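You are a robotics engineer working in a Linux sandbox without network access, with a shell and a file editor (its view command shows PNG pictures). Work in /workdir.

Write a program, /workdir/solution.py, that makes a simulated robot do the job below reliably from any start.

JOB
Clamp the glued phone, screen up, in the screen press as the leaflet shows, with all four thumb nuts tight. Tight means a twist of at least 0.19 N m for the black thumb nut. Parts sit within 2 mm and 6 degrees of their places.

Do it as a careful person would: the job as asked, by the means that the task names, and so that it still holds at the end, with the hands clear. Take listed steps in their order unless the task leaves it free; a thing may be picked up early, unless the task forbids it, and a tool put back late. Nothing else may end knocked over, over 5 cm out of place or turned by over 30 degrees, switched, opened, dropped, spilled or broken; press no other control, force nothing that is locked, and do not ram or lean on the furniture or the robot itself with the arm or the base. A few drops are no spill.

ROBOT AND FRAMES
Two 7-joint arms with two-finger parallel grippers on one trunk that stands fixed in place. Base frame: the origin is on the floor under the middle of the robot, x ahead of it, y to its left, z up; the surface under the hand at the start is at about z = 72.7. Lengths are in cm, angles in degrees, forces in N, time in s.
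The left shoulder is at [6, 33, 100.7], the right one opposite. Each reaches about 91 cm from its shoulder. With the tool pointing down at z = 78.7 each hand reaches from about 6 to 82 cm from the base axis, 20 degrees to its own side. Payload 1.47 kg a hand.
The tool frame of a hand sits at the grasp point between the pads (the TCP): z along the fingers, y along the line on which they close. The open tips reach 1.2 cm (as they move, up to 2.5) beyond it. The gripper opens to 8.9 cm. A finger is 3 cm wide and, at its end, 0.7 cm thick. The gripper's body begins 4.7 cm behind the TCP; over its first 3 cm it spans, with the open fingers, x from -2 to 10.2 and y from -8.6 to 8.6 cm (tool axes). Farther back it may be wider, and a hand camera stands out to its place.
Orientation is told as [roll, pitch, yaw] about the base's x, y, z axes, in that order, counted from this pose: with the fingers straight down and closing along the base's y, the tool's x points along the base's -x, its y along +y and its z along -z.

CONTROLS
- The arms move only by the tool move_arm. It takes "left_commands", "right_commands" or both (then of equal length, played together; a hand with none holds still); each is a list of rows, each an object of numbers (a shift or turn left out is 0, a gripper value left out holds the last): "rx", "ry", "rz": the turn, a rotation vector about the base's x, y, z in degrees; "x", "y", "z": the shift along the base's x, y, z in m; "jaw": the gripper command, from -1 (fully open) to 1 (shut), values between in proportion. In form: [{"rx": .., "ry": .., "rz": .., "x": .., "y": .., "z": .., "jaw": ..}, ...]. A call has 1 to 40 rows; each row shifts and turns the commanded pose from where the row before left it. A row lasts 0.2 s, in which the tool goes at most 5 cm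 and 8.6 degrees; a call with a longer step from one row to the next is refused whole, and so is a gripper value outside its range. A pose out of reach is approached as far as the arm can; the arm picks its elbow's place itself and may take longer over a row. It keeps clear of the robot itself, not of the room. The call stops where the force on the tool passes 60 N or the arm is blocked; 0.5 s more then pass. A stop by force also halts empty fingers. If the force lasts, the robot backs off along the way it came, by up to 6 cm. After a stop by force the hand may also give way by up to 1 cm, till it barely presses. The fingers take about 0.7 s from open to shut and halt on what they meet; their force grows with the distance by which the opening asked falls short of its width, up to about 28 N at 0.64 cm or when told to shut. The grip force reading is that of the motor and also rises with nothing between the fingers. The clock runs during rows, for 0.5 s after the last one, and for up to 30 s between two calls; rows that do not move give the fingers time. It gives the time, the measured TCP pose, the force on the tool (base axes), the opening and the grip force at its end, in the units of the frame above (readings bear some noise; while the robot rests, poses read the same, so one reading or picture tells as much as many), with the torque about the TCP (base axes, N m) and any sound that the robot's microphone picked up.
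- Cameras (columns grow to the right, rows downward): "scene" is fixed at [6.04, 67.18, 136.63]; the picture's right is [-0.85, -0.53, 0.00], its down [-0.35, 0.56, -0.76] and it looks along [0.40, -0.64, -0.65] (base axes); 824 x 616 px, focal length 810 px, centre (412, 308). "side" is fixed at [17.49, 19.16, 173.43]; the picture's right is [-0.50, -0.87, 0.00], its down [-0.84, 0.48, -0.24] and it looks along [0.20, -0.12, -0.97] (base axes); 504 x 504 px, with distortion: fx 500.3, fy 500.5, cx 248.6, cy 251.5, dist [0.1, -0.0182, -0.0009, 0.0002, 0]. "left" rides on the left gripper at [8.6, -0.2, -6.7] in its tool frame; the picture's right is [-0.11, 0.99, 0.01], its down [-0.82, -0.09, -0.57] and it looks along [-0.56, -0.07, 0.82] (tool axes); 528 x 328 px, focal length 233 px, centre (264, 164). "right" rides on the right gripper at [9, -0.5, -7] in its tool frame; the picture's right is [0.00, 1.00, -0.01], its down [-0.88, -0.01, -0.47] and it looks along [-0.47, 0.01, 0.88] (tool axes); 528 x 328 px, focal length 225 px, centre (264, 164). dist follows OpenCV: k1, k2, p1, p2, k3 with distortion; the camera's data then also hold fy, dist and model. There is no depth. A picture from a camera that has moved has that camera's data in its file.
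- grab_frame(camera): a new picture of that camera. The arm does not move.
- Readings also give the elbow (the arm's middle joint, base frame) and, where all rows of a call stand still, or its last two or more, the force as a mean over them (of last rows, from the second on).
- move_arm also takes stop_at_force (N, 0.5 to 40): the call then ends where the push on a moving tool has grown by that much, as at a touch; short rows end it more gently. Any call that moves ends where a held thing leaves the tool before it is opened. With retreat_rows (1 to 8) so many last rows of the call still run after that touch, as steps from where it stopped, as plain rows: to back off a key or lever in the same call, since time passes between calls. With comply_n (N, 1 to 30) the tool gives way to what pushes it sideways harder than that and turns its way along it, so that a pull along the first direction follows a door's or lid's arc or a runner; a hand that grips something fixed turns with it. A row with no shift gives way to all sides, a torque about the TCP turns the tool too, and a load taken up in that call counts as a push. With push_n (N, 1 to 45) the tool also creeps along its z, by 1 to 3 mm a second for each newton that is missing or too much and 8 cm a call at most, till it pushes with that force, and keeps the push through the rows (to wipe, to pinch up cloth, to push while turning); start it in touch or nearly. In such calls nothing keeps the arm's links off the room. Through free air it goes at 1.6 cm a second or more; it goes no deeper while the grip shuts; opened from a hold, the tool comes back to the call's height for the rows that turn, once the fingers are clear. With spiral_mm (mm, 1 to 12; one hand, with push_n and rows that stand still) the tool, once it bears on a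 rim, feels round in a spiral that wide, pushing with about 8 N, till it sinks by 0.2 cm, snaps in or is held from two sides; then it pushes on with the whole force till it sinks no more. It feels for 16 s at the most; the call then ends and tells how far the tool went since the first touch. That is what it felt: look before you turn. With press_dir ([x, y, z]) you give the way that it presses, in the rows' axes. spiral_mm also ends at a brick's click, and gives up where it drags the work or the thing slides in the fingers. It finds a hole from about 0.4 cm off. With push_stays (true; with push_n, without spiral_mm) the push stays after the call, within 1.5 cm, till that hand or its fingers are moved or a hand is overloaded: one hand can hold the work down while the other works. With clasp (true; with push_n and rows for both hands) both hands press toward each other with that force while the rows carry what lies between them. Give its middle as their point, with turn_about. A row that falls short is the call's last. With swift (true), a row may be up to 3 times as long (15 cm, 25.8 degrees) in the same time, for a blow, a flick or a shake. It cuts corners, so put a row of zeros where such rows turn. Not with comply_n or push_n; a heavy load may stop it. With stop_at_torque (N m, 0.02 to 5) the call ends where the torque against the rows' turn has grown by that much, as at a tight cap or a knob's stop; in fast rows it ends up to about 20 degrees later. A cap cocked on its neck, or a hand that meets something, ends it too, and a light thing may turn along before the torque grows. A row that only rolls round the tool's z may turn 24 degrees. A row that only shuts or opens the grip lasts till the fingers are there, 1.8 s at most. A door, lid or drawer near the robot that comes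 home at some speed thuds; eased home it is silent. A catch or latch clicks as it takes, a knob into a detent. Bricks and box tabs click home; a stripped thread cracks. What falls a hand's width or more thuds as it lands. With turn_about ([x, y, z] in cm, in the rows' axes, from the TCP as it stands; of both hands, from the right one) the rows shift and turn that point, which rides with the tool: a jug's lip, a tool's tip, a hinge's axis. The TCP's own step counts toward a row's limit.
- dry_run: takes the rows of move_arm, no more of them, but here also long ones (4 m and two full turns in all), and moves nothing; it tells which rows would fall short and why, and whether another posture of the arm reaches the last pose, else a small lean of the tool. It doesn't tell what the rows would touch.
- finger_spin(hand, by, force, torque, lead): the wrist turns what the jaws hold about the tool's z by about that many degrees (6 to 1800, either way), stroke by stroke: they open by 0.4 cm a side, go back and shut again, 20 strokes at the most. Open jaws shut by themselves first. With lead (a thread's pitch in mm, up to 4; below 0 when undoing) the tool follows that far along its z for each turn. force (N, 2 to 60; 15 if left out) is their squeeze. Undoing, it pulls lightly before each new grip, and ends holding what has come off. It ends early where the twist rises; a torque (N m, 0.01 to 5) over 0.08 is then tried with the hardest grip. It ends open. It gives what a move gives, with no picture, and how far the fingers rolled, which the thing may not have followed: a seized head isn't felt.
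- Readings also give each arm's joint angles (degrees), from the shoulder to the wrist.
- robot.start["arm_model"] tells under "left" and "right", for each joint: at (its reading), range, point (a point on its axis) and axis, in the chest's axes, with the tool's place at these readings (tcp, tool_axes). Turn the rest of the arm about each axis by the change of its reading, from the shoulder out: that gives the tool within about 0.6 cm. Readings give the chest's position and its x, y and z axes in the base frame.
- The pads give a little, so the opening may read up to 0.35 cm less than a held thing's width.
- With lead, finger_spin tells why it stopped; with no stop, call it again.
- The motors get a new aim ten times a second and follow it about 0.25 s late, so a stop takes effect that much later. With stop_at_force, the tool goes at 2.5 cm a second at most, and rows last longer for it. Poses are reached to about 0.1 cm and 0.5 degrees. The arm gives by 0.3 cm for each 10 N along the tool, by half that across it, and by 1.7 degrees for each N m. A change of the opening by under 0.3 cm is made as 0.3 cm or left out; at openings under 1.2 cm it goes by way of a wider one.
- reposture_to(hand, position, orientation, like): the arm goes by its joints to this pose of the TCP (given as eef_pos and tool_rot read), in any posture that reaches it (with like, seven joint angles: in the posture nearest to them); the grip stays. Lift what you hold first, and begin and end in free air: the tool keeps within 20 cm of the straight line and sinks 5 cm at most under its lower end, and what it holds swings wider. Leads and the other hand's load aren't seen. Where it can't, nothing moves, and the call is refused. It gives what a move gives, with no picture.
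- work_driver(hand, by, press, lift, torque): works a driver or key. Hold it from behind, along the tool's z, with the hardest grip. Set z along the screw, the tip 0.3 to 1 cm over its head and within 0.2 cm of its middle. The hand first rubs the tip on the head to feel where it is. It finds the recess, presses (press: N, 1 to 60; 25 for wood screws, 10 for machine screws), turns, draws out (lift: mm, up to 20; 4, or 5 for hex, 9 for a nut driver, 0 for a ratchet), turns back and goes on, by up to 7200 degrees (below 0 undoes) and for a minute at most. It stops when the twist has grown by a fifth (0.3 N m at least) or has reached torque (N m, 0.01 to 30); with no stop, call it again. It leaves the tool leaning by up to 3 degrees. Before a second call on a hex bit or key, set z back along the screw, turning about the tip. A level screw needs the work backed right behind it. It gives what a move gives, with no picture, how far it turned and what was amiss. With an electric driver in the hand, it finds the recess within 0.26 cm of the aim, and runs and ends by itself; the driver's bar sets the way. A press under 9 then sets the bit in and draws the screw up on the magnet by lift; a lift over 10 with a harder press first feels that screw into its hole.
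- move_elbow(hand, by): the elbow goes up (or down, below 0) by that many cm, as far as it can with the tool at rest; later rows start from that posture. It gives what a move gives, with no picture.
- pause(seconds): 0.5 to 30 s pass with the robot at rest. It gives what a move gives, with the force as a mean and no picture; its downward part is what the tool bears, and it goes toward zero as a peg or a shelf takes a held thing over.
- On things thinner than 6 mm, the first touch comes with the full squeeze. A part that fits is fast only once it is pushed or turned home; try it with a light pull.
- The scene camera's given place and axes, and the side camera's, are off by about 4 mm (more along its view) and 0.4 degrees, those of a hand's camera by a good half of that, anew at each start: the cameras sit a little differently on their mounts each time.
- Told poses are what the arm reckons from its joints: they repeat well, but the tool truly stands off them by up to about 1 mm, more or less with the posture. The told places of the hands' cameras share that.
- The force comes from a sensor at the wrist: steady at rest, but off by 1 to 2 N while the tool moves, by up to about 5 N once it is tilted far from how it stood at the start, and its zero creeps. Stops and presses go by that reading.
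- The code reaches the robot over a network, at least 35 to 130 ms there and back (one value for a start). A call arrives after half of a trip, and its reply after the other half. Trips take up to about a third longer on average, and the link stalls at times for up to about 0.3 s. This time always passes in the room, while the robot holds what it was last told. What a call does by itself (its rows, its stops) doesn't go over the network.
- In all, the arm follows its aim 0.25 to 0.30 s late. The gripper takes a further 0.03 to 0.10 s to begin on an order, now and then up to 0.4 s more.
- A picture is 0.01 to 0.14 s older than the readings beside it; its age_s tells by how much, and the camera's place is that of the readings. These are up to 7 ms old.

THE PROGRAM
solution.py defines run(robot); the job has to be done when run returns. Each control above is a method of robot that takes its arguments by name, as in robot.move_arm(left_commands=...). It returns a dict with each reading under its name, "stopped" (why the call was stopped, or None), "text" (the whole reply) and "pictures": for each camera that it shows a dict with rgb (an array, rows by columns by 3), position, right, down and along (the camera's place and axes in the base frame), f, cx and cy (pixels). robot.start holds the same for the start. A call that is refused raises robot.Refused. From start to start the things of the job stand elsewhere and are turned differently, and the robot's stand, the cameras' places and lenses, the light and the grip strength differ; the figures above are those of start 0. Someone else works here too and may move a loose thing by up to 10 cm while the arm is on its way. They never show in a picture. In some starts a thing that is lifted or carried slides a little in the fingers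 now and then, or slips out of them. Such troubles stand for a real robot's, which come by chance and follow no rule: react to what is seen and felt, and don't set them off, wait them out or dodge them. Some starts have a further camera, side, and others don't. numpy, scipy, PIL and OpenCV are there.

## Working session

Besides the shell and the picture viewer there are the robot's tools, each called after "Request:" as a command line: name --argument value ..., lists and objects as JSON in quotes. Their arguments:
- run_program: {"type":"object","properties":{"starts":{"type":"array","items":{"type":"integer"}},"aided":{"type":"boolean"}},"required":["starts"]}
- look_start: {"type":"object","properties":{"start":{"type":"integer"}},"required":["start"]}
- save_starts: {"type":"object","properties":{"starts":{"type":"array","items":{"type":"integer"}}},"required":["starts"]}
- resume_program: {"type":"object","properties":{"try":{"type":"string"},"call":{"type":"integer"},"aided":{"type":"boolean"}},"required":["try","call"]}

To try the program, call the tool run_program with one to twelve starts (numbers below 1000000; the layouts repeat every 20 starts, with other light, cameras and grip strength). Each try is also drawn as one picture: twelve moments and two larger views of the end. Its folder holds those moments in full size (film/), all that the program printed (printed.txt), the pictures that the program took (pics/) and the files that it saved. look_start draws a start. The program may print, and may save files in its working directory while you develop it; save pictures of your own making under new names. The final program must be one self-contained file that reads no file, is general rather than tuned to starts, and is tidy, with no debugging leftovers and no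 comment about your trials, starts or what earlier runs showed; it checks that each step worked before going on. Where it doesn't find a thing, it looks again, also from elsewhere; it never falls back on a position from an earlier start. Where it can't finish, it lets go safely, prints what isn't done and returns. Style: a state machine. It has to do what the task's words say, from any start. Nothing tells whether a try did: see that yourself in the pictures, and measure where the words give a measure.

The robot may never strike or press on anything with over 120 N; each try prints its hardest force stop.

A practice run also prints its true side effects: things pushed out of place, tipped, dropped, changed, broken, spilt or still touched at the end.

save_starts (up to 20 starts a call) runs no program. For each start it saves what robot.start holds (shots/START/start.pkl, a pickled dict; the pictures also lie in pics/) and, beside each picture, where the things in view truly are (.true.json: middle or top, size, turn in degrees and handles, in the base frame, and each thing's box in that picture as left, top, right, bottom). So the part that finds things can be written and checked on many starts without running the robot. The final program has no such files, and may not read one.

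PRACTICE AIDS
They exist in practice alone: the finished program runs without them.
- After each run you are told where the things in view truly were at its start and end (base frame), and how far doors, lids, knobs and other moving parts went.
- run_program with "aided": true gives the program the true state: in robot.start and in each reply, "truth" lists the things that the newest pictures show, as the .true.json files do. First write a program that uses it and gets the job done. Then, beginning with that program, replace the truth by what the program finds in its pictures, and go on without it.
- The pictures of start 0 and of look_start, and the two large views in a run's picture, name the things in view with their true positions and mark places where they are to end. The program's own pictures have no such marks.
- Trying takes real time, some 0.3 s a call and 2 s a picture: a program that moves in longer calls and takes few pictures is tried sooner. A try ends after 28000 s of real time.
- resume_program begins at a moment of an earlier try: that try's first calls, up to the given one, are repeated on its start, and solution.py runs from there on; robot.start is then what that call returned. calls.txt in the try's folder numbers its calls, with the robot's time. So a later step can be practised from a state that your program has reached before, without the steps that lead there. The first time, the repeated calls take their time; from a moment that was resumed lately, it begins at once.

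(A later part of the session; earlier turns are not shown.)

```bash
cd /workdir && wc -l src/*.py && cat src/p7_job.py
```

```text
  104 src/p1_geometry.py
  254 src/p2_models.py
  264 src/p3_vision.py
  240 src/p4_bench.py
  155 src/p5_arm.py
  193 src/p6_plan.py
  417 src/p7_job.py
 1627 total
# ---------------------------------------------------------------- the job

class State(Enum):
    SURVEY = auto()
    CHOOSE = auto()
    SEARCH = auto()
    PICK = auto()
    SET_ASIDE = auto()
    INSERT = auto()
    PRESS_HOME = auto()
    TIGHTEN = auto()
    CHECK = auto()
    RECOVER = auto()
    FINISH = auto()
    END = auto()


class Job:
    """A state machine: each state is the method of its name, which gives the next state."""

    def __init__(self, robot):
        self.robot = robot
        self.arms = [Arm(robot, "left"), Arm(robot, "right")]
        self.arm = self.arms[0]  # the one at work; the other rests
        self.bench = self.move = None
        self.held = None  # the pose of the part in the hand, in the tool frame
        self.setbacks = 0  # since the last part was fitted

    def run(self, state=State.SURVEY):
        while state is not State.END:
            log("STATE", state.name); checkpoint(self, state)  #DBG
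            try:
                state = getattr(self, state.name.lower())()
            except (Setback, self.robot.Refused) as trouble:
                print(f"{state.name.lower()}: {trouble}")
                log("SETBACK", trouble)  #DBG
                self.setbacks += 1
                state = (State.END if state is State.FINISH else
                         State.RECOVER if self.setbacks < MAX_SETBACKS else State.FINISH)

    # ------------------------------------------------------------ means

    @property
    def kind(self):
        """The kind of part that the leaflet calls for next."""
        return next((kind for kind in ORDER if self.bench.free_seats(kind)), None)

    def aloft(self, pose):
        """The pose, raised till hand and part pass over the studs."""
        return shifted(Z * max(0, self.bench.kit[2, 3] + 10.5 - pose[2, 3])) @ pose

    def route(self, arm, start, goal):
        """Poses from the start to above the goal, over the kit and clear of the leaflet."""
        for back in (0, 7, 14):
            stops = [start, self.aloft(start), self.aloft(goal)]
            if back:
                stops[2:2] = [shifted(-X * back) @ stop for stop in stops[1:]]
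            poses = [pose for a, b in zip(stops, stops[1:]) for pose in arm.between(a, b)]
            gaps = [gap_to(HAND_BOXES, carry(inverse(pose), self.bench.leaflet)) for pose in poses]
            if min(gaps) > min(2.0, gaps[0] - 0.1, gaps[-1] - 0.1):
                break
        return poses

    def travel(self, goal, width=None):
        stopped = self.arm.follow(self.route(self.arm, self.arm.pose, goal), width)
        self.arrive(self.aloft(goal), stopped)

    def approach(self, goal, width=None):
        """Go straight to a pose among the things, with nothing to be touched on the way."""
        self.arrive(goal, self.arm.go(goal, width, step=0.4, stop_at_force=5))

    def arrive(self, goal, stopped):
        pose = self.arm.pose
        if stopped or distance(pose, goal) > 0.6 or np.linalg.norm(turn_between(pose, goal)) > 3:
            log("short", place_of(pose), place_of(goal), turn_between(pose, goal), self.arm.read("joint angles"))  #DBG
            raise Setback(stopped or "the hand fell short")

    def use(self, arm):
        if arm is not self.arm:
            self.travel(self.arm.home)
            self.arm = arm

    def look(self):
        return self.bench.balance(self.arm.look())

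    def overview(self, arm, offset=0.0):
        """Pictures of this arm's half of the bench, from above."""
        self.use(arm)
        views = []
        for x, y in ((-16, 4), (-16, 26), (2, 24), (2, 4)):
            camera = place_of(self.bench.at(x + offset, (y + offset) * arm.side, 27))
            camera[1] = arm.side * max(arm.side * camera[1], -12)
            poses = [tool_pose(camera + X * dx, yaw, lean) @ shifted([-9, 0, 7]) for dx in (0, 4, -4, 8, -8)
                     for lean in (22, 12, 32, 0) for yaw in (180, 180 - 35 * arm.side)]
            pose = next((pose for pose in poses if Planner.strain(arm, pose) < 2.0), None)
            if pose is not None:
                self.travel(pose, FULL_OPEN)
                views.append(self.look())
        return views

    def sight_press(self, view, near):
        """Find the press anew, the most exactly about a place on it."""
        bench = self.bench
        view = copy.copy(view)
        view.covers = view.covers + [(bench.shapes[p.kind], p.pose, 0.05) for p in bench.fitted + bench.loose]
        if self.held is not None:
            view.covers.append((bench.shapes[self.move.part.kind], self.arm.pose @ self.held, 0.15))
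        for doubt in (1, 3):
            found = fit(bench.press, bench.base, [view], np.array([0.25, 0.25, 0]) * doubt,
                        (0.15, 0.15, 0.8 * doubt), pivot=place_of(near))
            log("press", carry(found.pose @ inverse(bench.base), place_of(near)) - place_of(near), turn_between(bench.base, found.pose), found.score, round(found.length))  #DBG
            if found.score > 0.7:
                spot = carry(inverse(bench.base), place_of(near))
                bench.move_press(level(carry(found.pose, spot), yaw_of(found.pose)) @ shifted(-spot))
                return
        raise Setback("the press is not where it was seen")

    def sight_held(self, view):
        """Measure how the part sits in the fingers, where it may have slid."""
        tool, kind = self.arm.pose, self.move.part.kind
        shape, guess = self.bench.shapes[kind], tool @ self.held
        if kind in ("mould", "pad"):
            shape = shape.scaled([1, self.arm.width / (WIDTHS[kind] * self.bench.scale), 1])
        if kind == "pad":
            return self.sight_pad(view, shape)
        still, slid = (fit(shape, guess, [view], shift, swing, kind, 0.005, tool[:3, :3], carry(tool, Z * 2))
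                       for shift, swing in ((0.04, 0.4), ((0.5, 0.04, 0.4), (0.5, 6, 0.7))))
        log("held", *[x for f in (still, slid) for x in ((place_of(f.pose) - place_of(guess)) @ tool[:3, :3], turn_between(guess, f.pose) @ tool[:3, :3], f.score)])  #DBG
        if slid.score > max(still.score + 0.08, 0.6):
            log("SLID")  #DBG
            self.held = inverse(tool) @ slid.pose
        elif kind not in ROUND and still.score > 0.6:
            self.held = inverse(tool) @ still.pose

    def sight_pad(self, view, shape):
        """The pad's ends droop, each by itself: measure where their holes are."""
        tool, misses = self.arm.pose, []
        for side in (1, -1):
            end, hinge = copy.copy(shape), np.array([2.5 * side, 0, 2.3])
            end.edges = shape.edges[side * carry(self.held, shape.edges[:, :3])[:, 0] > 5.5]
            guesses = [tool @ turned(-Y * droop * side, hinge) @ self.held for droop in (6, 12, 18)]
            found = max((fit(end, guess, [view], (0.2, 0.1, 0), (0, 2, 0.5), "pad", 0, tool[:3, :3], carry(tool, hinge))
                         for guess in guesses), key=lambda f: f.score)
            hole = np.sign(end.edges[0, 0]) * HOLES[0][0] * self.bench.scale * X
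            misses.append(carry(inverse(tool) @ found.pose, hole) - carry(self.held, hole))
            log("pad end", side, misses[-1], turn_between(tool @ self.held, found.pose) @ tool[:3, :3], found.score)  #DBG
        near, far = misses
        self.held = (shifted(Y * (near + far) / 2) @ turned(Z * heading([2 * HOLES[0][0], near[1] - far[1]]))
                     @ self.held)

    def tool_for(self, goal):
        """The tool's pose that brings the held part to a pose."""
        part = self.arm.pose @ self.held
        turn = (swing_between(part[:3, 2], goal[:3, 2]) if self.move.part.kind in ROUND
                else turn_between(part, goal))
        return shifted(place_of(goal) - place_of(part)) @ turned(turn, place_of(part)) @ self.arm.pose

    def line_up(self, goal, height):
        """Bring the held part so high above its goal; gives the tool's pose for the goal."""
        bench, arm = self.bench, self.arm
        on_press = inverse(bench.base) @ goal
        for count in range(4):
            view = self.look()
            if not count or self.move.part.kind != "pad":
                self.sight_held(view)
            if distance(goal, bench.base) < 10:
                self.sight_press(view, goal)
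                goal = bench.base @ on_press
            tool = self.tool_for(goal)
            above = shifted(Z * height) @ tool
            if distance(above, arm.pose) < 0.4 and np.linalg.norm(turn_between(above, arm.pose)) < 2:
                break
            self.approach(shifted(Z * max(0, arm.pose[2, 3] - above[2, 3] - 1)) @ above)
            self.approach(above)
        return tool

    def hover(self, tool):
        """Each move ends a little off: repeat till the part is exactly over its goal."""
        arm = self.arm
        leeway = [0.45, 0.45, 5 if self.move.part.kind in ROUND else 0.13]
        for _ in range(8):
            if (np.abs(turn_between(arm.pose, tool)) < leeway).all():
                break
            self.approach(shifted(Z * 0.3) @ tool @ turned(Z * 1.5))
            self.approach(tool)
        aim = place_of(tool @ self.held)
        for height in (0, 0.25) * 4:
            self.approach(shifted(aim + Z * height - place_of(arm.pose @ self.held)) @ arm.pose)
            if np.linalg.norm((aim - place_of(arm.pose @ self.held))[:2]) < 0.025:
                break

    def touch(self, point, force):
        """Feel for a point with shut fingertips; gives how far above it they met something."""
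        arm, tool = Planner(self.bench, self.arms, "dowel").touch(point, self.arm)
        self.use(arm)
        if distance(arm.pose, tool) > 2:
            self.travel(tool)
            arm.set_width(0)
        self.approach(shifted(Z * 1.3) @ tool)
        if not arm.feel(shifted(-Z * 1.3) @ tool, force, 0.08):
            raise Setback("the fingertips met nothing")
        log("touch", arm.name, place_of(arm.pose) - place_of(tool), tool_yaw(tool), np.degrees(np.arcsin(tool[2, 0])))  #DBG
        return arm.pose[2, 3] - tool[2, 3]

    def release(self):
        self.arm.set_width(WIDTHS[self.move.part.kind] * self.bench.scale + PLAY - 0.3)
        self.held = None

    # ------------------------------------------------------------ states

    def survey(self):
        """Calibrate the cameras, find the kit and the leaflet, and feel how high the press is."""
        for arm in self.arms:
            way = place_of(arm.home) - 7 * arm.side * Y - place_of(arm.pose)
            arm.follow([shifted(way * s) @ arm.pose for s in spread(0, 1, 4 / (1 + np.linalg.norm(way)))[1:]])
        for arm in self.arms:
            arm.unwind()
        views = []
        for arm in self.arms:
            shots = []
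            for x, y, lean, width in ((56, 26, 25, FULL_OPEN), (58, 8, 30, 1.2), (50, 2, 15, 4.0), (46, 16, 10, 6.5)):
                arm.go(tool_pose([x, y * arm.side, 103], 180, lean), width)
                shots.append((arm.picture(), arm.pose, arm.width))
            arm.go(arm.home)
            arm.calibrate(shots)
            views += [arm.view_of(*shot) for shot in shots]
        bench = Bench.find(views)
        if bench is None or not bench.find_leaflet(views[1::4]):
            raise Setback("the press or its leaflet is not to be seen")
        self.bench = bench
        log("bench", place_of(bench.kit), yaw_of(bench.kit), bench.scale)  #DBG
        bench.find_table([bench.balance(view) for view in views])

        bench.kit = bench.base = shifted(Z * self.touch(place_of(bench.at(-2, 0, 0)), 3)) @ bench.kit
        views = []
        for way in ([0, 0, 7], [-2, 0, 5]):
            self.travel(shifted(way) @ self.arm.pose)
            self.arm.set_width(FULL_OPEN)
            views.append(self.look())
        found = fit(bench.press, bench.kit, views, (0.3, 0.3, 0), (0.2, 0.2, 0.5), stretch=0.02, pivot=place_of(bench.kit))
        bench.kit = bench.base = level(place_of(found.pose), yaw_of(found.pose))
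        bench.set_scale(bench.scale * found.scale)
        log("bench", place_of(bench.kit), yaw_of(bench.kit), bench.scale, found.score)  #DBG
        return State.SEARCH

    def search(self):
        """Look over the whole bench, each time from other places."""
        offset = (0, -4, 4)[self.setbacks % 3]
        arms = sorted(self.arms, key=lambda arm: arm is not self.arm)
        self.bench.take_stock([view for arm in arms for view in self.overview(arm, offset)])
        return State.CHOOSE

    def choose(self):
        """Decide which part goes next, with which hand and grip."""
        if self.kind is None:
            return State.FINISH
        planner = Planner(self.bench, self.arms, self.kind)
        parts = [part for part in self.bench.loose if part.kind == self.kind]
        for relays in range(3):
            moves = [move for part in parts for move in planner.moves(part, relays)]
            for move in sorted(moves, key=lambda move: move.cost)[:8]:
                self.use(move.arm)
                poses = (self.route(move.arm, move.arm.pose, move.pick) + [move.pick] * 3
                         + self.route(move.arm, move.pick, move.place) + [move.place])
                if move.arm.can_follow(poses):
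                    self.move = move
                    log("MOVE", self.kind, move.arm.name, move.cost, "relays", relays, self.bench.middle(move.part), "yaw/lean", np.array([tool_yaw(move.pick) % 360, np.degrees(np.arcsin(move.pick[2, 0])), tool_yaw(move.place) % 360, np.degrees(np.arcsin(move.place[2, 0]))]), "seat", move.seat, place_of(move.place))  #DBG
                    return State.PICK
        raise Setback(f"no {self.kind} is within reach" if parts else f"no {self.kind} is to be seen")

    def pick(self):
        arm, bench, move = self.arm, self.bench, self.move
        part, width = move.part, WIDTHS[move.part.kind] * bench.scale
        grasp = inverse(part.pose) @ move.pick
        upright = turned(Y * max(0, -np.degrees(np.arcsin(move.pick[2, 0]))))
        self.travel(move.pick @ upright, min(width + 3, FULL_OPEN))
        views = []
        for doubt, height in ((2.0, 3.0), (0.7, None)):
            views.append(self.look())
            seen = bench.measure(part, bench.blind(part.kind, views), doubt)
            latest = bench.measure(seen, bench.blind(part.kind, views[-1:]), 0.3)
            log("seen", bench.middle(seen) - bench.middle(part), tilt_of(seen.pose), np.array(seen.detail), bench.middle(latest) - bench.middle(seen), latest.quality)  #DBG
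            if latest.quality < SURE:
                raise Setback(f"the {part.kind} is not where it was seen")
            part.pose = seen.pose
            if height:
                self.approach(shifted(Z * height) @ part.pose @ grasp @ upright)
        tool = part.pose @ grasp
        self.approach(shifted(Z * 2.5) @ tool, width + PLAY)
        arm.feel(tool, 4, 0.25)
        log("down", place_of(arm.pose) - place_of(tool))  #DBG
        if distance(arm.pose, tool) > 0.3:
            raise Setback(f"something is in the way of the fingers at the {part.kind}")
        arm.set_width(max(width - 0.8, 0))
        log("grip", arm.width - width, arm.read("grip_force"), arm.read("force"))  #DBG
        if not (-0.95 if part.kind == "pad" else -0.6) < arm.width - width < 0.2:
            raise Setback(f"the fingers did not get the {part.kind}")
        miss = inverse(arm.pose) @ tool  # across the pads, the grip has made up for it
        self.held = (shifted(place_of(miss) * [1, 0, 1]) @ turned(Y * turn_between(np.eye(4), miss))
                     @ inverse(grasp))
        bench.loose.remove(part)
        arm.go(shifted(Z * 1.5) @ arm.pose, step=0.4)
        return State.SET_ASIDE if move.seat is None else State.INSERT

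    def goal_of(self, move):
        return move.place @ inverse(move.grip.tool)

    def set_aside(self):
        move = self.move
        goal = self.goal_of(move)
        self.travel(move.place)
        tool = self.line_up(goal, 1.2)
        self.approach(shifted(Z * 0.5) @ tool)
        self.arm.feel(shifted(-Z * 0.5) @ tool, 3, 0.06)
        log("aside", place_of(self.arm.pose) - place_of(tool))  #DBG
        self.release()
        self.bench.loose.append(Part(move.part.kind, goal))
        self.arm.go(shifted(Z * 3) @ self.arm.pose, step=0.6)
        return State.CHOOSE

    def insert(self):
        """Lower the part onto its seat; where it meets a rim, feel round for the way in."""
        arm, bench, move = self.arm, self.bench, self.move
        kind, goal = move.part.kind, self.goal_of(move)
        self.travel(move.place)
        depth = bench.entry(kind) - goal[2, 3]
        droop = 1.0 if kind == "pad" else 0.0
        tool = self.line_up(goal, depth + droop + 0.8)

        def height():
            return arm.pose[2, 3] - tool[2, 3]

        def note(n): log(n, place_of(arm.pose @ self.held) - place_of(tool @ self.held), turn_between(tool, arm.pose), "depth", depth, arm.read("force"), arm.readings["t"])  #DBG
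        rings = dict(mould=[0.08], plate=[0.08], phone=[0.07, 0.14]).get(kind, [])
        for nudge in np.vstack([0 * X] + [compass(6) * radius for radius in rings]):
            self.hover(shifted(nudge + Z * (depth + droop + 0.3)) @ tool)
            if kind == "pad":
                flat = shifted(Z * (depth + 0.25 - height())) @ arm.pose
                arm.go(flat, step=0.1)
                note("flat"); arm.picture()  #DBG
                arm.follow([shifted(way * r) @ flat for r in (0.1, 0.2) for way in compass(12)] + [flat], stop_at_force=4)
                note("stirred"); arm.picture()  #DBG
            arm.bear_down(3, 2.4)
            note("entry")  #DBG
            if height() < depth - 0.2:
                break
            arm.picture()  #DBG
            if kind == "nut": return State.TIGHTEN  #DBG
            arm.shift(Z * 0.5)
        else:
            self.hover(shifted(Z * (depth + 0.3)) @ tool)
            arm.bear_down(10, 0.6, spiral_mm=3)
            note("spiral")  #DBG
        if kind == "nut":
            return State.TIGHTEN
        if kind != "dowel" and height() > 0.15:
            arm.bear_down(5, 2 + height(), comply_n=2)
            note("sunk")  #DBG
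        if kind in ("sleeve", "plate") and height() > 0.2:  # the studs are thicker below the thread
            arm.bear_down(10, 0.6, spiral_mm=2)
            note("ledge")  #DBG
        arm.picture()  #DBG
        if height() > (depth - 0.17 if kind == "dowel" else 0.25):
            raise Setback(f"the {kind} did not go down")
        self.release()
        arm.go(shifted(Z * 4) @ arm.pose, step=0.6)
        return State.PRESS_HOME if kind in ("dowel", "pad") else State.CHECK

    def press_home(self):
        """Press on a dowel, which may sit tighter than the fingers hold it, or on the pad's ends."""
        bench, kind = self.bench, self.move.part.kind
        for number in [self.move.seat] if kind == "dowel" else range(len(HOLES)):
            top = carry(bench.seat("dowel", number), Z * HEIGHTS["dowel"] * bench.scale)
            height = self.touch(top, 4)
            for _ in range(3 if kind == "dowel" else 0):
                if height < 0.08:
                    break
                self.arm.bear_down(45, 5, comply_n=1)
                self.arm.bear_down(1, 2.5, comply_n=1)
                self.arm.shift(Z * 1.2)
                height = self.touch(top, 4)
            if abs(height) > 0.22:
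                raise Setback(f"the {kind} is not home")
        return State.CHECK

    def check(self):
        bench, move = self.bench, self.move
        kind = move.part.kind
        self.travel(self.arm.pose)
        self.arm.set_width(FULL_OPEN)
        view = self.look()
        seat = bench.seat(kind, move.seat)
        bench.fitted.append(Part(kind, seat, seat=move.seat))
        self.sight_press(view, seat)
        seat = bench.seat(kind, move.seat)
        found = fit(bench.shapes[kind], seat, [view], (0.2, 0.2, 0), (1, 1, 1), kind)
        log("check", kind, place_of(found.pose) - place_of(seat), turn_between(seat, found.pose), found.score, overlap([view], kind, bench.patch(Part(kind, found.pose))))  #DBG
        self.setbacks = 0
        return State.CHOOSE

    def tighten(self):
        return State.END

    def recover(self):
        return State.END

    def finish(self):
        return State.END


MAX_SETBACKS = 8


def run(robot):
    robot = Counted(robot)  #DBG
    if RESUME: return resume(robot)  #DBG
    Job(robot).run()
```

```bash
cd /workdir && cat src/p5_arm.py src/p6_plan.py
```

```text
# ---------------------------------------------------------------- arms

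DOWN = np.diag([-1.0, 1.0, -1.0, 1.0])  # the tool at roll, pitch and yaw 0
FULL_OPEN = 8.88


class Setback(Exception):
    """A step did not go as meant."""


def tool_pose(position, yaw, lean=0.0):
    """At yaw 180 the camera is on the far side of the hand; leaning raises it."""
    return level(position, yaw) @ DOWN @ turned(Y * lean)


def tool_yaw(pose):
    return heading(pose[:3, 1]) - 90


def rows_for(poses):
    """Rows of move_arm that lead from the first of these poses through the others."""
    return [dict(zip(("x", "y", "z", "rx", "ry", "rz"),
                     np.r_[(place_of(b) - place_of(a)) / 100, turn_between(a, b)].tolist()))
            for a, b in zip(poses, poses[1:])]


class Arm:
    def __init__(self, robot, name):
        self.robot, self.name = robot, name
        self.side = 1 if name == "left" else -1
        self.shoulder = np.array([6.0, 33.0 * self.side, 100.7])
        self.home = tool_pose([38, 44 * self.side, 106], 180)
        self.readings = robot.start
        self.mount_error = np.eye(4)

    def read(self, key):
        return np.array(self.readings[f"{self.name}_{key}"], float)

    @property
    def pose(self):
        pose = shifted(self.read("eef_pos"))
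        pose[:3, :3] = Rotation.from_euler("xyz", self.read("tool_rot"), degrees=True).as_matrix()
        return pose @ DOWN

    @property
    def width(self):
        return float(self.read("width"))

    def posture(self, pose):
        """With the elbow up: the reach to spare, the wrist's bend and its twist from the middle."""
        axis = pose[:3, 2]
        wrist = place_of(pose) - 24.7 * axis - self.shoulder
        forearm = wrist
        for _ in range(3):
            joint = wrist - 7.6 * unit(forearm - axis * (forearm @ axis))
            span, out = np.linalg.norm(joint), unit(joint)
            droop = np.arccos(min((span ** 2 + 35.2 ** 2 - 29.8 ** 2) / (70.4 * span), 1)) + 0.22
            forearm = np.cos(droop) * out - np.sin(droop) * unit(Z - out * out[2])
        return min(63.8 - span, span - 18), angle_between(forearm, axis), heading(forearm @ pose[:3, :3])

    def between(self, start, goal, step=3.5, turn=7.5):
        """Poses along a straight way that turns the hand the way its last joint can."""
        spin = wrap(tool_yaw(goal) - tool_yaw(start))
        swing = turn_between(start, turned(-Z * spin) @ goal)
        way, origin = place_of(goal) - place_of(start), place_of(start)

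        def poses(spin, count):
            return [shifted(way * s) @ turned(Z * spin * s, origin) @ turned(swing * s, origin)
                    @ start for s in np.linspace(0, 1, count + 1)]

        def worst_twist(spin):
            return np.abs(np.unwrap([self.posture(p)[2] for p in poses(spin, 10)], period=360)).max()

        if abs(spin) > 15 or np.linalg.norm(way) > 15:
            spin = min(spin, spin - 360 * np.sign(spin), key=worst_twist)
        steps = max(np.linalg.norm(way) / step, (abs(spin) + np.linalg.norm(swing)) / turn)
        return poses(spin, int(steps) + 1)[1:]

    def call(self, control, **arguments):
        """Use a control; gives why it was stopped, or None."""
        self.readings = getattr(self.robot, control)(**arguments)
        return self.readings["stopped"]

    def play(self, rows, **options):
        for first in range(0, len(rows), 40):
            stopped = self.call("move_arm", **{f"{self.name}_commands": rows[first:first + 40]},
                                **options)
            if stopped:
                return stopped
        return None

    def follow(self, poses, width=None, **options):
        """Go through the poses and come to rest; gives why it was stopped, or None."""
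        rows = rows_for([self.pose] + poses) + [{}, {}]
        if width is not None:
            rows[0]["jaw"] = float(np.clip(1 - 2 * width / FULL_OPEN, -1, 1))
        return self.play(rows, **options)

    def go(self, goal, width=None, step=3.5, **options):
        return self.follow(self.between(self.pose, goal, step), width, **options)

    def feel(self, goal, force=5.0, step=0.12, **options):
        """Go slowly toward the goal; tells whether something was met."""
        return bool(self.go(goal, step=step, stop_at_force=force, **options))

    def shift(self, way, step=0.6):
        return self.go(shifted(way) @ self.pose, step=step)

    def bear_down(self, force, seconds, **options):
        """Creep straight down till the tool pushes with this force, and keep pushing."""
        return self.play([{}] * round(5 * seconds), push_n=force, press_dir=[0, 0, -1], **options)

    def set_width(self, width):
        self.follow([], width)

    def can_follow(self, poses):
        picks = np.unique(np.linspace(0, len(poses) - 1, 40).round().astype(int))
        rows = rows_for([self.pose] + [poses[i] for i in picks])
        try:
            reply = self.robot.dry_run(**{f"{self.name}_commands": rows})
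        except self.robot.Refused:
            return False
        if "every row" not in reply["text"]: log("dry", reply["text"][:300])  #DBG
        return f"{self.name} hand would fall short" not in reply

    def picture(self):
        return self.robot.grab_frame(camera=self.name)["pictures"][self.name]

    def view_of(self, picture, pose, width):
        view = View(picture, camera_pose(picture) @ self.mount_error)
        view.covers.append((finger_shape(width), pose, 0.02))
        return view

    def look(self):
        return self.view_of(self.picture(), self.pose, self.width)

    def calibrate(self, shots):
        """Find how the camera truly sits from the fingers in its (picture, pose, width) shots."""
        mounts = [inverse(pose) @ camera_pose(picture) for picture, pose, _ in shots]
        views = [View(picture, mount) for (picture, _, _), mount in zip(shots, mounts)]
        mount = mounts[0]
        fingers = fit([finger_outline(width) for _, _, width in shots], np.eye(4), views,
                      (0.15, 0.15, 0.3), 0.2, axes=mount[:3, :3], pivot=place_of(mount),
                      slack=0.1, noise=0.8)
        if fingers.score > 0.6:
            self.mount_error = inverse(fingers.pose @ mount) @ mount
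        log("mount", self.name, place_of(self.mount_error), turn_between(np.eye(4), self.mount_error), fingers.score)  #DBG

    def unwind(self):
        """From anywhere in free air, take the usual posture at the resting place."""
        turn = Rotation.from_matrix((self.home @ DOWN)[:3, :3]).as_euler("xyz", degrees=True)
        self.call("reposture_to", hand=self.name, position=place_of(self.home).tolist(),
                  orientation=turn.tolist(), like=[-20, -35, 0, 135, 0, 75, -20])


# ---------------------------------------------------------------- planning

WIDTHS = dict(dowel=0.75, mould=5.6, phone=5.56, pad=5.4, sleeve=1.7, plate=1.42, washer=2.09,
              nut=2.8)
# Heights of the fingers' lowest corner above a part's underside, the better first.
TIP_HEIGHTS = dict(dowel=(1.1, 1.6), mould=(-0.04,), phone=(0.05, 0.3), pad=(-0.02,),
                   sleeve=(0.3, 1.0), plate=(1.1,), washer=(-0.15, -0.04), nut=(0.3, 0.85))
PLAY = 1.2  # by so much the fingers open wider than a part
RELAY_COST = 8.0


@dataclass(eq=False)
class Grip:
    tool: np.ndarray  # the tool's pose in the part's frame
    cost: float
    overhang: float  # how far the fingers reach below the upright part


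@dataclass
class Move:
    """A part's way from where it lies to its seat, or to a place from where it gets there."""
    cost: float
    arm: Arm
    grip: Grip
    part: Part
    pick: np.ndarray  # poses of the tool
    place: np.ndarray
    seat: int = None


def lying(kind, scale):
    """The pose of a dowel or sleeve on its side, along x, in the frame of the spot under it."""
    return (shifted(Z * WIDTHS[kind] * scale / 2) @ turned(Y * 90)
            @ shifted(-Z * HEIGHTS[kind] * scale / 2))


def grips_for(kind, scale):
    tip = tip_reach(WIDTHS[kind] * scale) + SKIN
    top = part_shape(kind).cloud[:, 2].max() * scale

    def by_corner(x, height, lean):
        return tool_pose([x, 0, height], 180, lean) @ shifted([1.5 if lean >= 0 else -1.5, 0, -tip])

    tools = []
    for lean, (rank, low) in itertools.product((0, 10, 20, 30), enumerate(TIP_HEIGHTS[kind])):
        slope = max(np.tan(np.radians(lean)), 0.01)
        tool = by_corner(-min(1.5, 0.4 * (top - low) / slope), low, lean)
        for along in (0,) if kind in ROUND else (0, -1.2, 1.2):
            tools.append((shifted(X * along) @ tool, lean / 15 + rank + abs(along)))
    if kind == "phone":
        tools += [(turned(Z * 180) @ tool, cost) for tool, cost in tools]
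    if kind in ("dowel", "sleeve"):
        # Taken with the hand leaning back, a lying part stands once the hand leans far forward.
        end = (2.2 if kind == "dowel" else 1.75) - top / 2
        for x, lean in ((end, -28), (-1.5, 0), (-0.6, 15), (-0.2, 30)):
            tools.append((inverse(lying(kind, scale)) @ by_corner(x, 0, lean), 2 + abs(lean) / 10))
    corners = [[-1.5, 0, tip], [1.5, 0, tip]]
    return [Grip(tool, cost, max(0, -carry(tool, corners)[:, 2].min())) for tool, cost in tools]


def symmetries(kind):
    spins = [turned(Z * a) for a in range(0, 360, 15 if kind in ROUND else 180)]
    if kind in ("dowel", "sleeve"):
        spins += [turned(X * 180, Z * HEIGHTS[kind] / 2) @ spin for spin in spins]
    return spins[:1] if kind == "phone" else spins


def gap_to(boxes, points):
    """The least distance from boxes to points that are given in the boxes' frame."""
    outside = np.maximum(np.abs(points[:, None] - boxes[:, :3]) - boxes[:, 3:], 0)
    return np.sqrt((outside ** 2).sum(2).min(initial=100.0))


def corners_of(boxes):
    return (boxes[:, None, :3] + boxes[:, None, 3:] * lattice(*[(-1, 1)] * 3)).reshape(-1, 3)


class Planner:
    """Chooses hand and grip so that the hand reaches, and stays clear of, everything."""

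    def __init__(self, bench, arms, kind):
        self.bench, self.arms, self.kind = bench, arms, kind
        self.grips = grips_for(kind, bench.scale)
        self.width = WIDTHS[kind] * bench.scale

    def crowding(self, tool, obstacles, shut=False):
        """What it costs that things are near the hand in this pose; infinite if they touch it."""
        fingers = (finger_boxes(0) if shut else finger_boxes(self.width, PLAY)) + [0, 0, SKIN, 0, 0, 0]
        tips, body = carry(tool, corners_of(fingers)), carry(tool, corners_of(HAND_BOXES))
        local = carry(inverse(tool), obstacles)
        near = (obstacles[:, 2] > tips[:, 2].min() + 0.08) & (np.abs(local[:, 0]) < 3)
        room = min(gap_to(fingers, local[near]),
                   gap_to(HAND_BOXES, local[obstacles[:, 2] > body[:, 2].min() - 1.5]) - 0.3)
        points = np.vstack([tips + 0.1 * Z, body - 0.4 * Z])
        if room < 0.05 or (points[:, 2] < self.bench.ground(points)).any():
            return np.inf
        return 4 * max(0, 0.8 - room)

    def holds(self, pose, but=None, guided=False):
        """For each (arm, grip) that can hold a part in this pose: the cost and the tool's pose.

        A part that is guided may be let go a little above the pose.
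        """
        obstacles = self.bench.obstacles(but)
        obstacles = obstacles[np.linalg.norm((obstacles - place_of(pose))[:, :2], axis=1) < 24]
        found = {}
        for grip, spin in itertools.product(self.grips, symmetries(self.kind)):
            tool = shifted(Z * grip.overhang * guided) @ pose @ spin @ grip.tool
            if abs(tool[2, 1]) > 0.25 or tool[2, 2] > -0.4 or tool[2, 0] < -0.52:
                continue
            costs = {arm: self.strain(arm, tool) for arm in self.arms}
            if min(costs.values()) < np.inf:
                crowding = self.crowding(tool, obstacles)
                for arm, cost in costs.items():
                    if cost + crowding < found.get((arm, grip), (np.inf,))[0]:
                        found[arm, grip] = cost + crowding, tool
        return found

    @staticmethod
    def strain(arm, tool):
        spare, bend, twist = arm.posture(tool)
        across = -arm.side * tool[1, 3]
        if spare < 0.5 or not 12 < bend < 115 or abs(twist) > 166 or across > 26:
            return np.inf
        return ((twist / 130) ** 2 + max(0, abs(twist) - 145) / 8 + max(0, 4 - spare) / 3
                + max(0, 25 - bend) / 8 + max(0, across - 5) / 10)

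    def touch(self, point, busy):
        """The best arm and tool pose to put shut fingertips on a point."""
        obstacles, ways = self.bench.obstacles(), []
        obstacles = obstacles[obstacles[:, 2] > point[2] + 0.2]
        for arm, yaw, lean in itertools.product(self.arms, range(60, 301, 20), (0, 10, 20, 30)):
            tool = tool_pose(point, yaw, lean) @ shifted([min(lean / 14, 1.4), 0, -tip_reach(0) - SKIN])
            tool[2, 3] += (1.5 - min(lean / 14, 1.4)) * np.sin(np.radians(lean))
            cost = self.strain(arm, tool) + lean / 15 + (arm is not busy)
            ways.append((cost + self.crowding(tool, obstacles, True), arm, tool))
        cost, arm, tool = min(ways, key=lambda way: way[0])
        if cost == np.inf:
            raise Setback("a place on the press is out of reach")
        return arm, tool

    def goals(self):
        """For each (arm, grip): the cost, the tool's pose and the number of the best free seat."""
        found = {}
        for number in self.bench.free_seats(self.kind):
            for key, (cost, tool) in self.holds(self.bench.seat(self.kind, number), guided=True).items():
                if cost < found.get(key, (np.inf,))[0]:
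                    found[key] = cost, tool, number
        return found

    def spots(self, part):
        """Poses in which a part can be set down, to be taken anew."""
        bench, kind = self.bench, self.kind
        places = [(x, y) for x in (-5.5, -8.0, -14.5) for y in (-32, -25, -19, -13, 0, 13, 19, 25)]
        places += [riser[:2] for riser in RISERS]
        rests = [turned(Z * a) for a in range(0, 360 if kind == "phone" else 180, 45)]
        if kind in ("dowel", "sleeve") and tilt_of(part.pose) > 45:
            places = [(0, 0), (-11, 0), (-6.5, 13), (-6.5, 22), (-3.5, -26)] + places[-4:]
            rests = [rest @ lying(kind, bench.scale) for rest in rests]
            if kind == "dowel":  # by a rim, since the fingers that stand it up reach below it
                for side in (-1, 1):
                    yield bench.on_press(0.7 - PRESS[2], 2.3 * side, 0)
                    yield bench.on_press(0, side * (PRESS[3] - 0.7), 0)
                    for x in (-10, -6, 2):
                        yield bench.at(x, TRAY[1] + side * (TRAY[3] - 0.7), TRAY_TOP)
        elif kind in ROUND:
            rests = rests[:1]
        obstacles, cloud = bench.obstacles(part), bench.shapes[kind].cloud
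        box = np.r_[bench.shapes[kind].middle, np.ptp(cloud, axis=0) / 2 + 1.5 * Z][None]
        for (x, y), rest in itertools.product(places, rests):
            pose = bench.at(x, y, 0)
            pose[2, 3] = floor = bench.ground(place_of(pose)[None])[0]
            higher = obstacles[obstacles[:, 2] > floor + 0.05]
            if gap_to(box, carry(inverse(pose @ rest), higher)) > 0.7:
                yield pose @ rest

    def moves(self, part, relays=0):
        """The first moves of the ways that bring a part to a seat with so many stops."""
        goals = self.goals()
        stops = [self.holds(spot, part) for spot in self.spots(part)] if relays else []
        for _ in range(relays):
            onward, goals = goals, {}
            for holds in stops:
                rest = min((cost + key[1].cost + onward[key][0] for key, (cost, _) in holds.items()
                            if key in onward), default=np.inf)
                for key, (cost, tool) in holds.items():
                    if cost + rest + RELAY_COST < goals.get(key, (np.inf,))[0]:
                        goals[key] = cost + rest + RELAY_COST, tool, None
        return [Move(cost + grip.cost + goals[arm, grip][0], arm, grip, part, tool, *goals[arm, grip][1:])
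                for (arm, grip), (cost, tool) in self.holds(part.pose, part).items()
                if (arm, grip) in goals]
```

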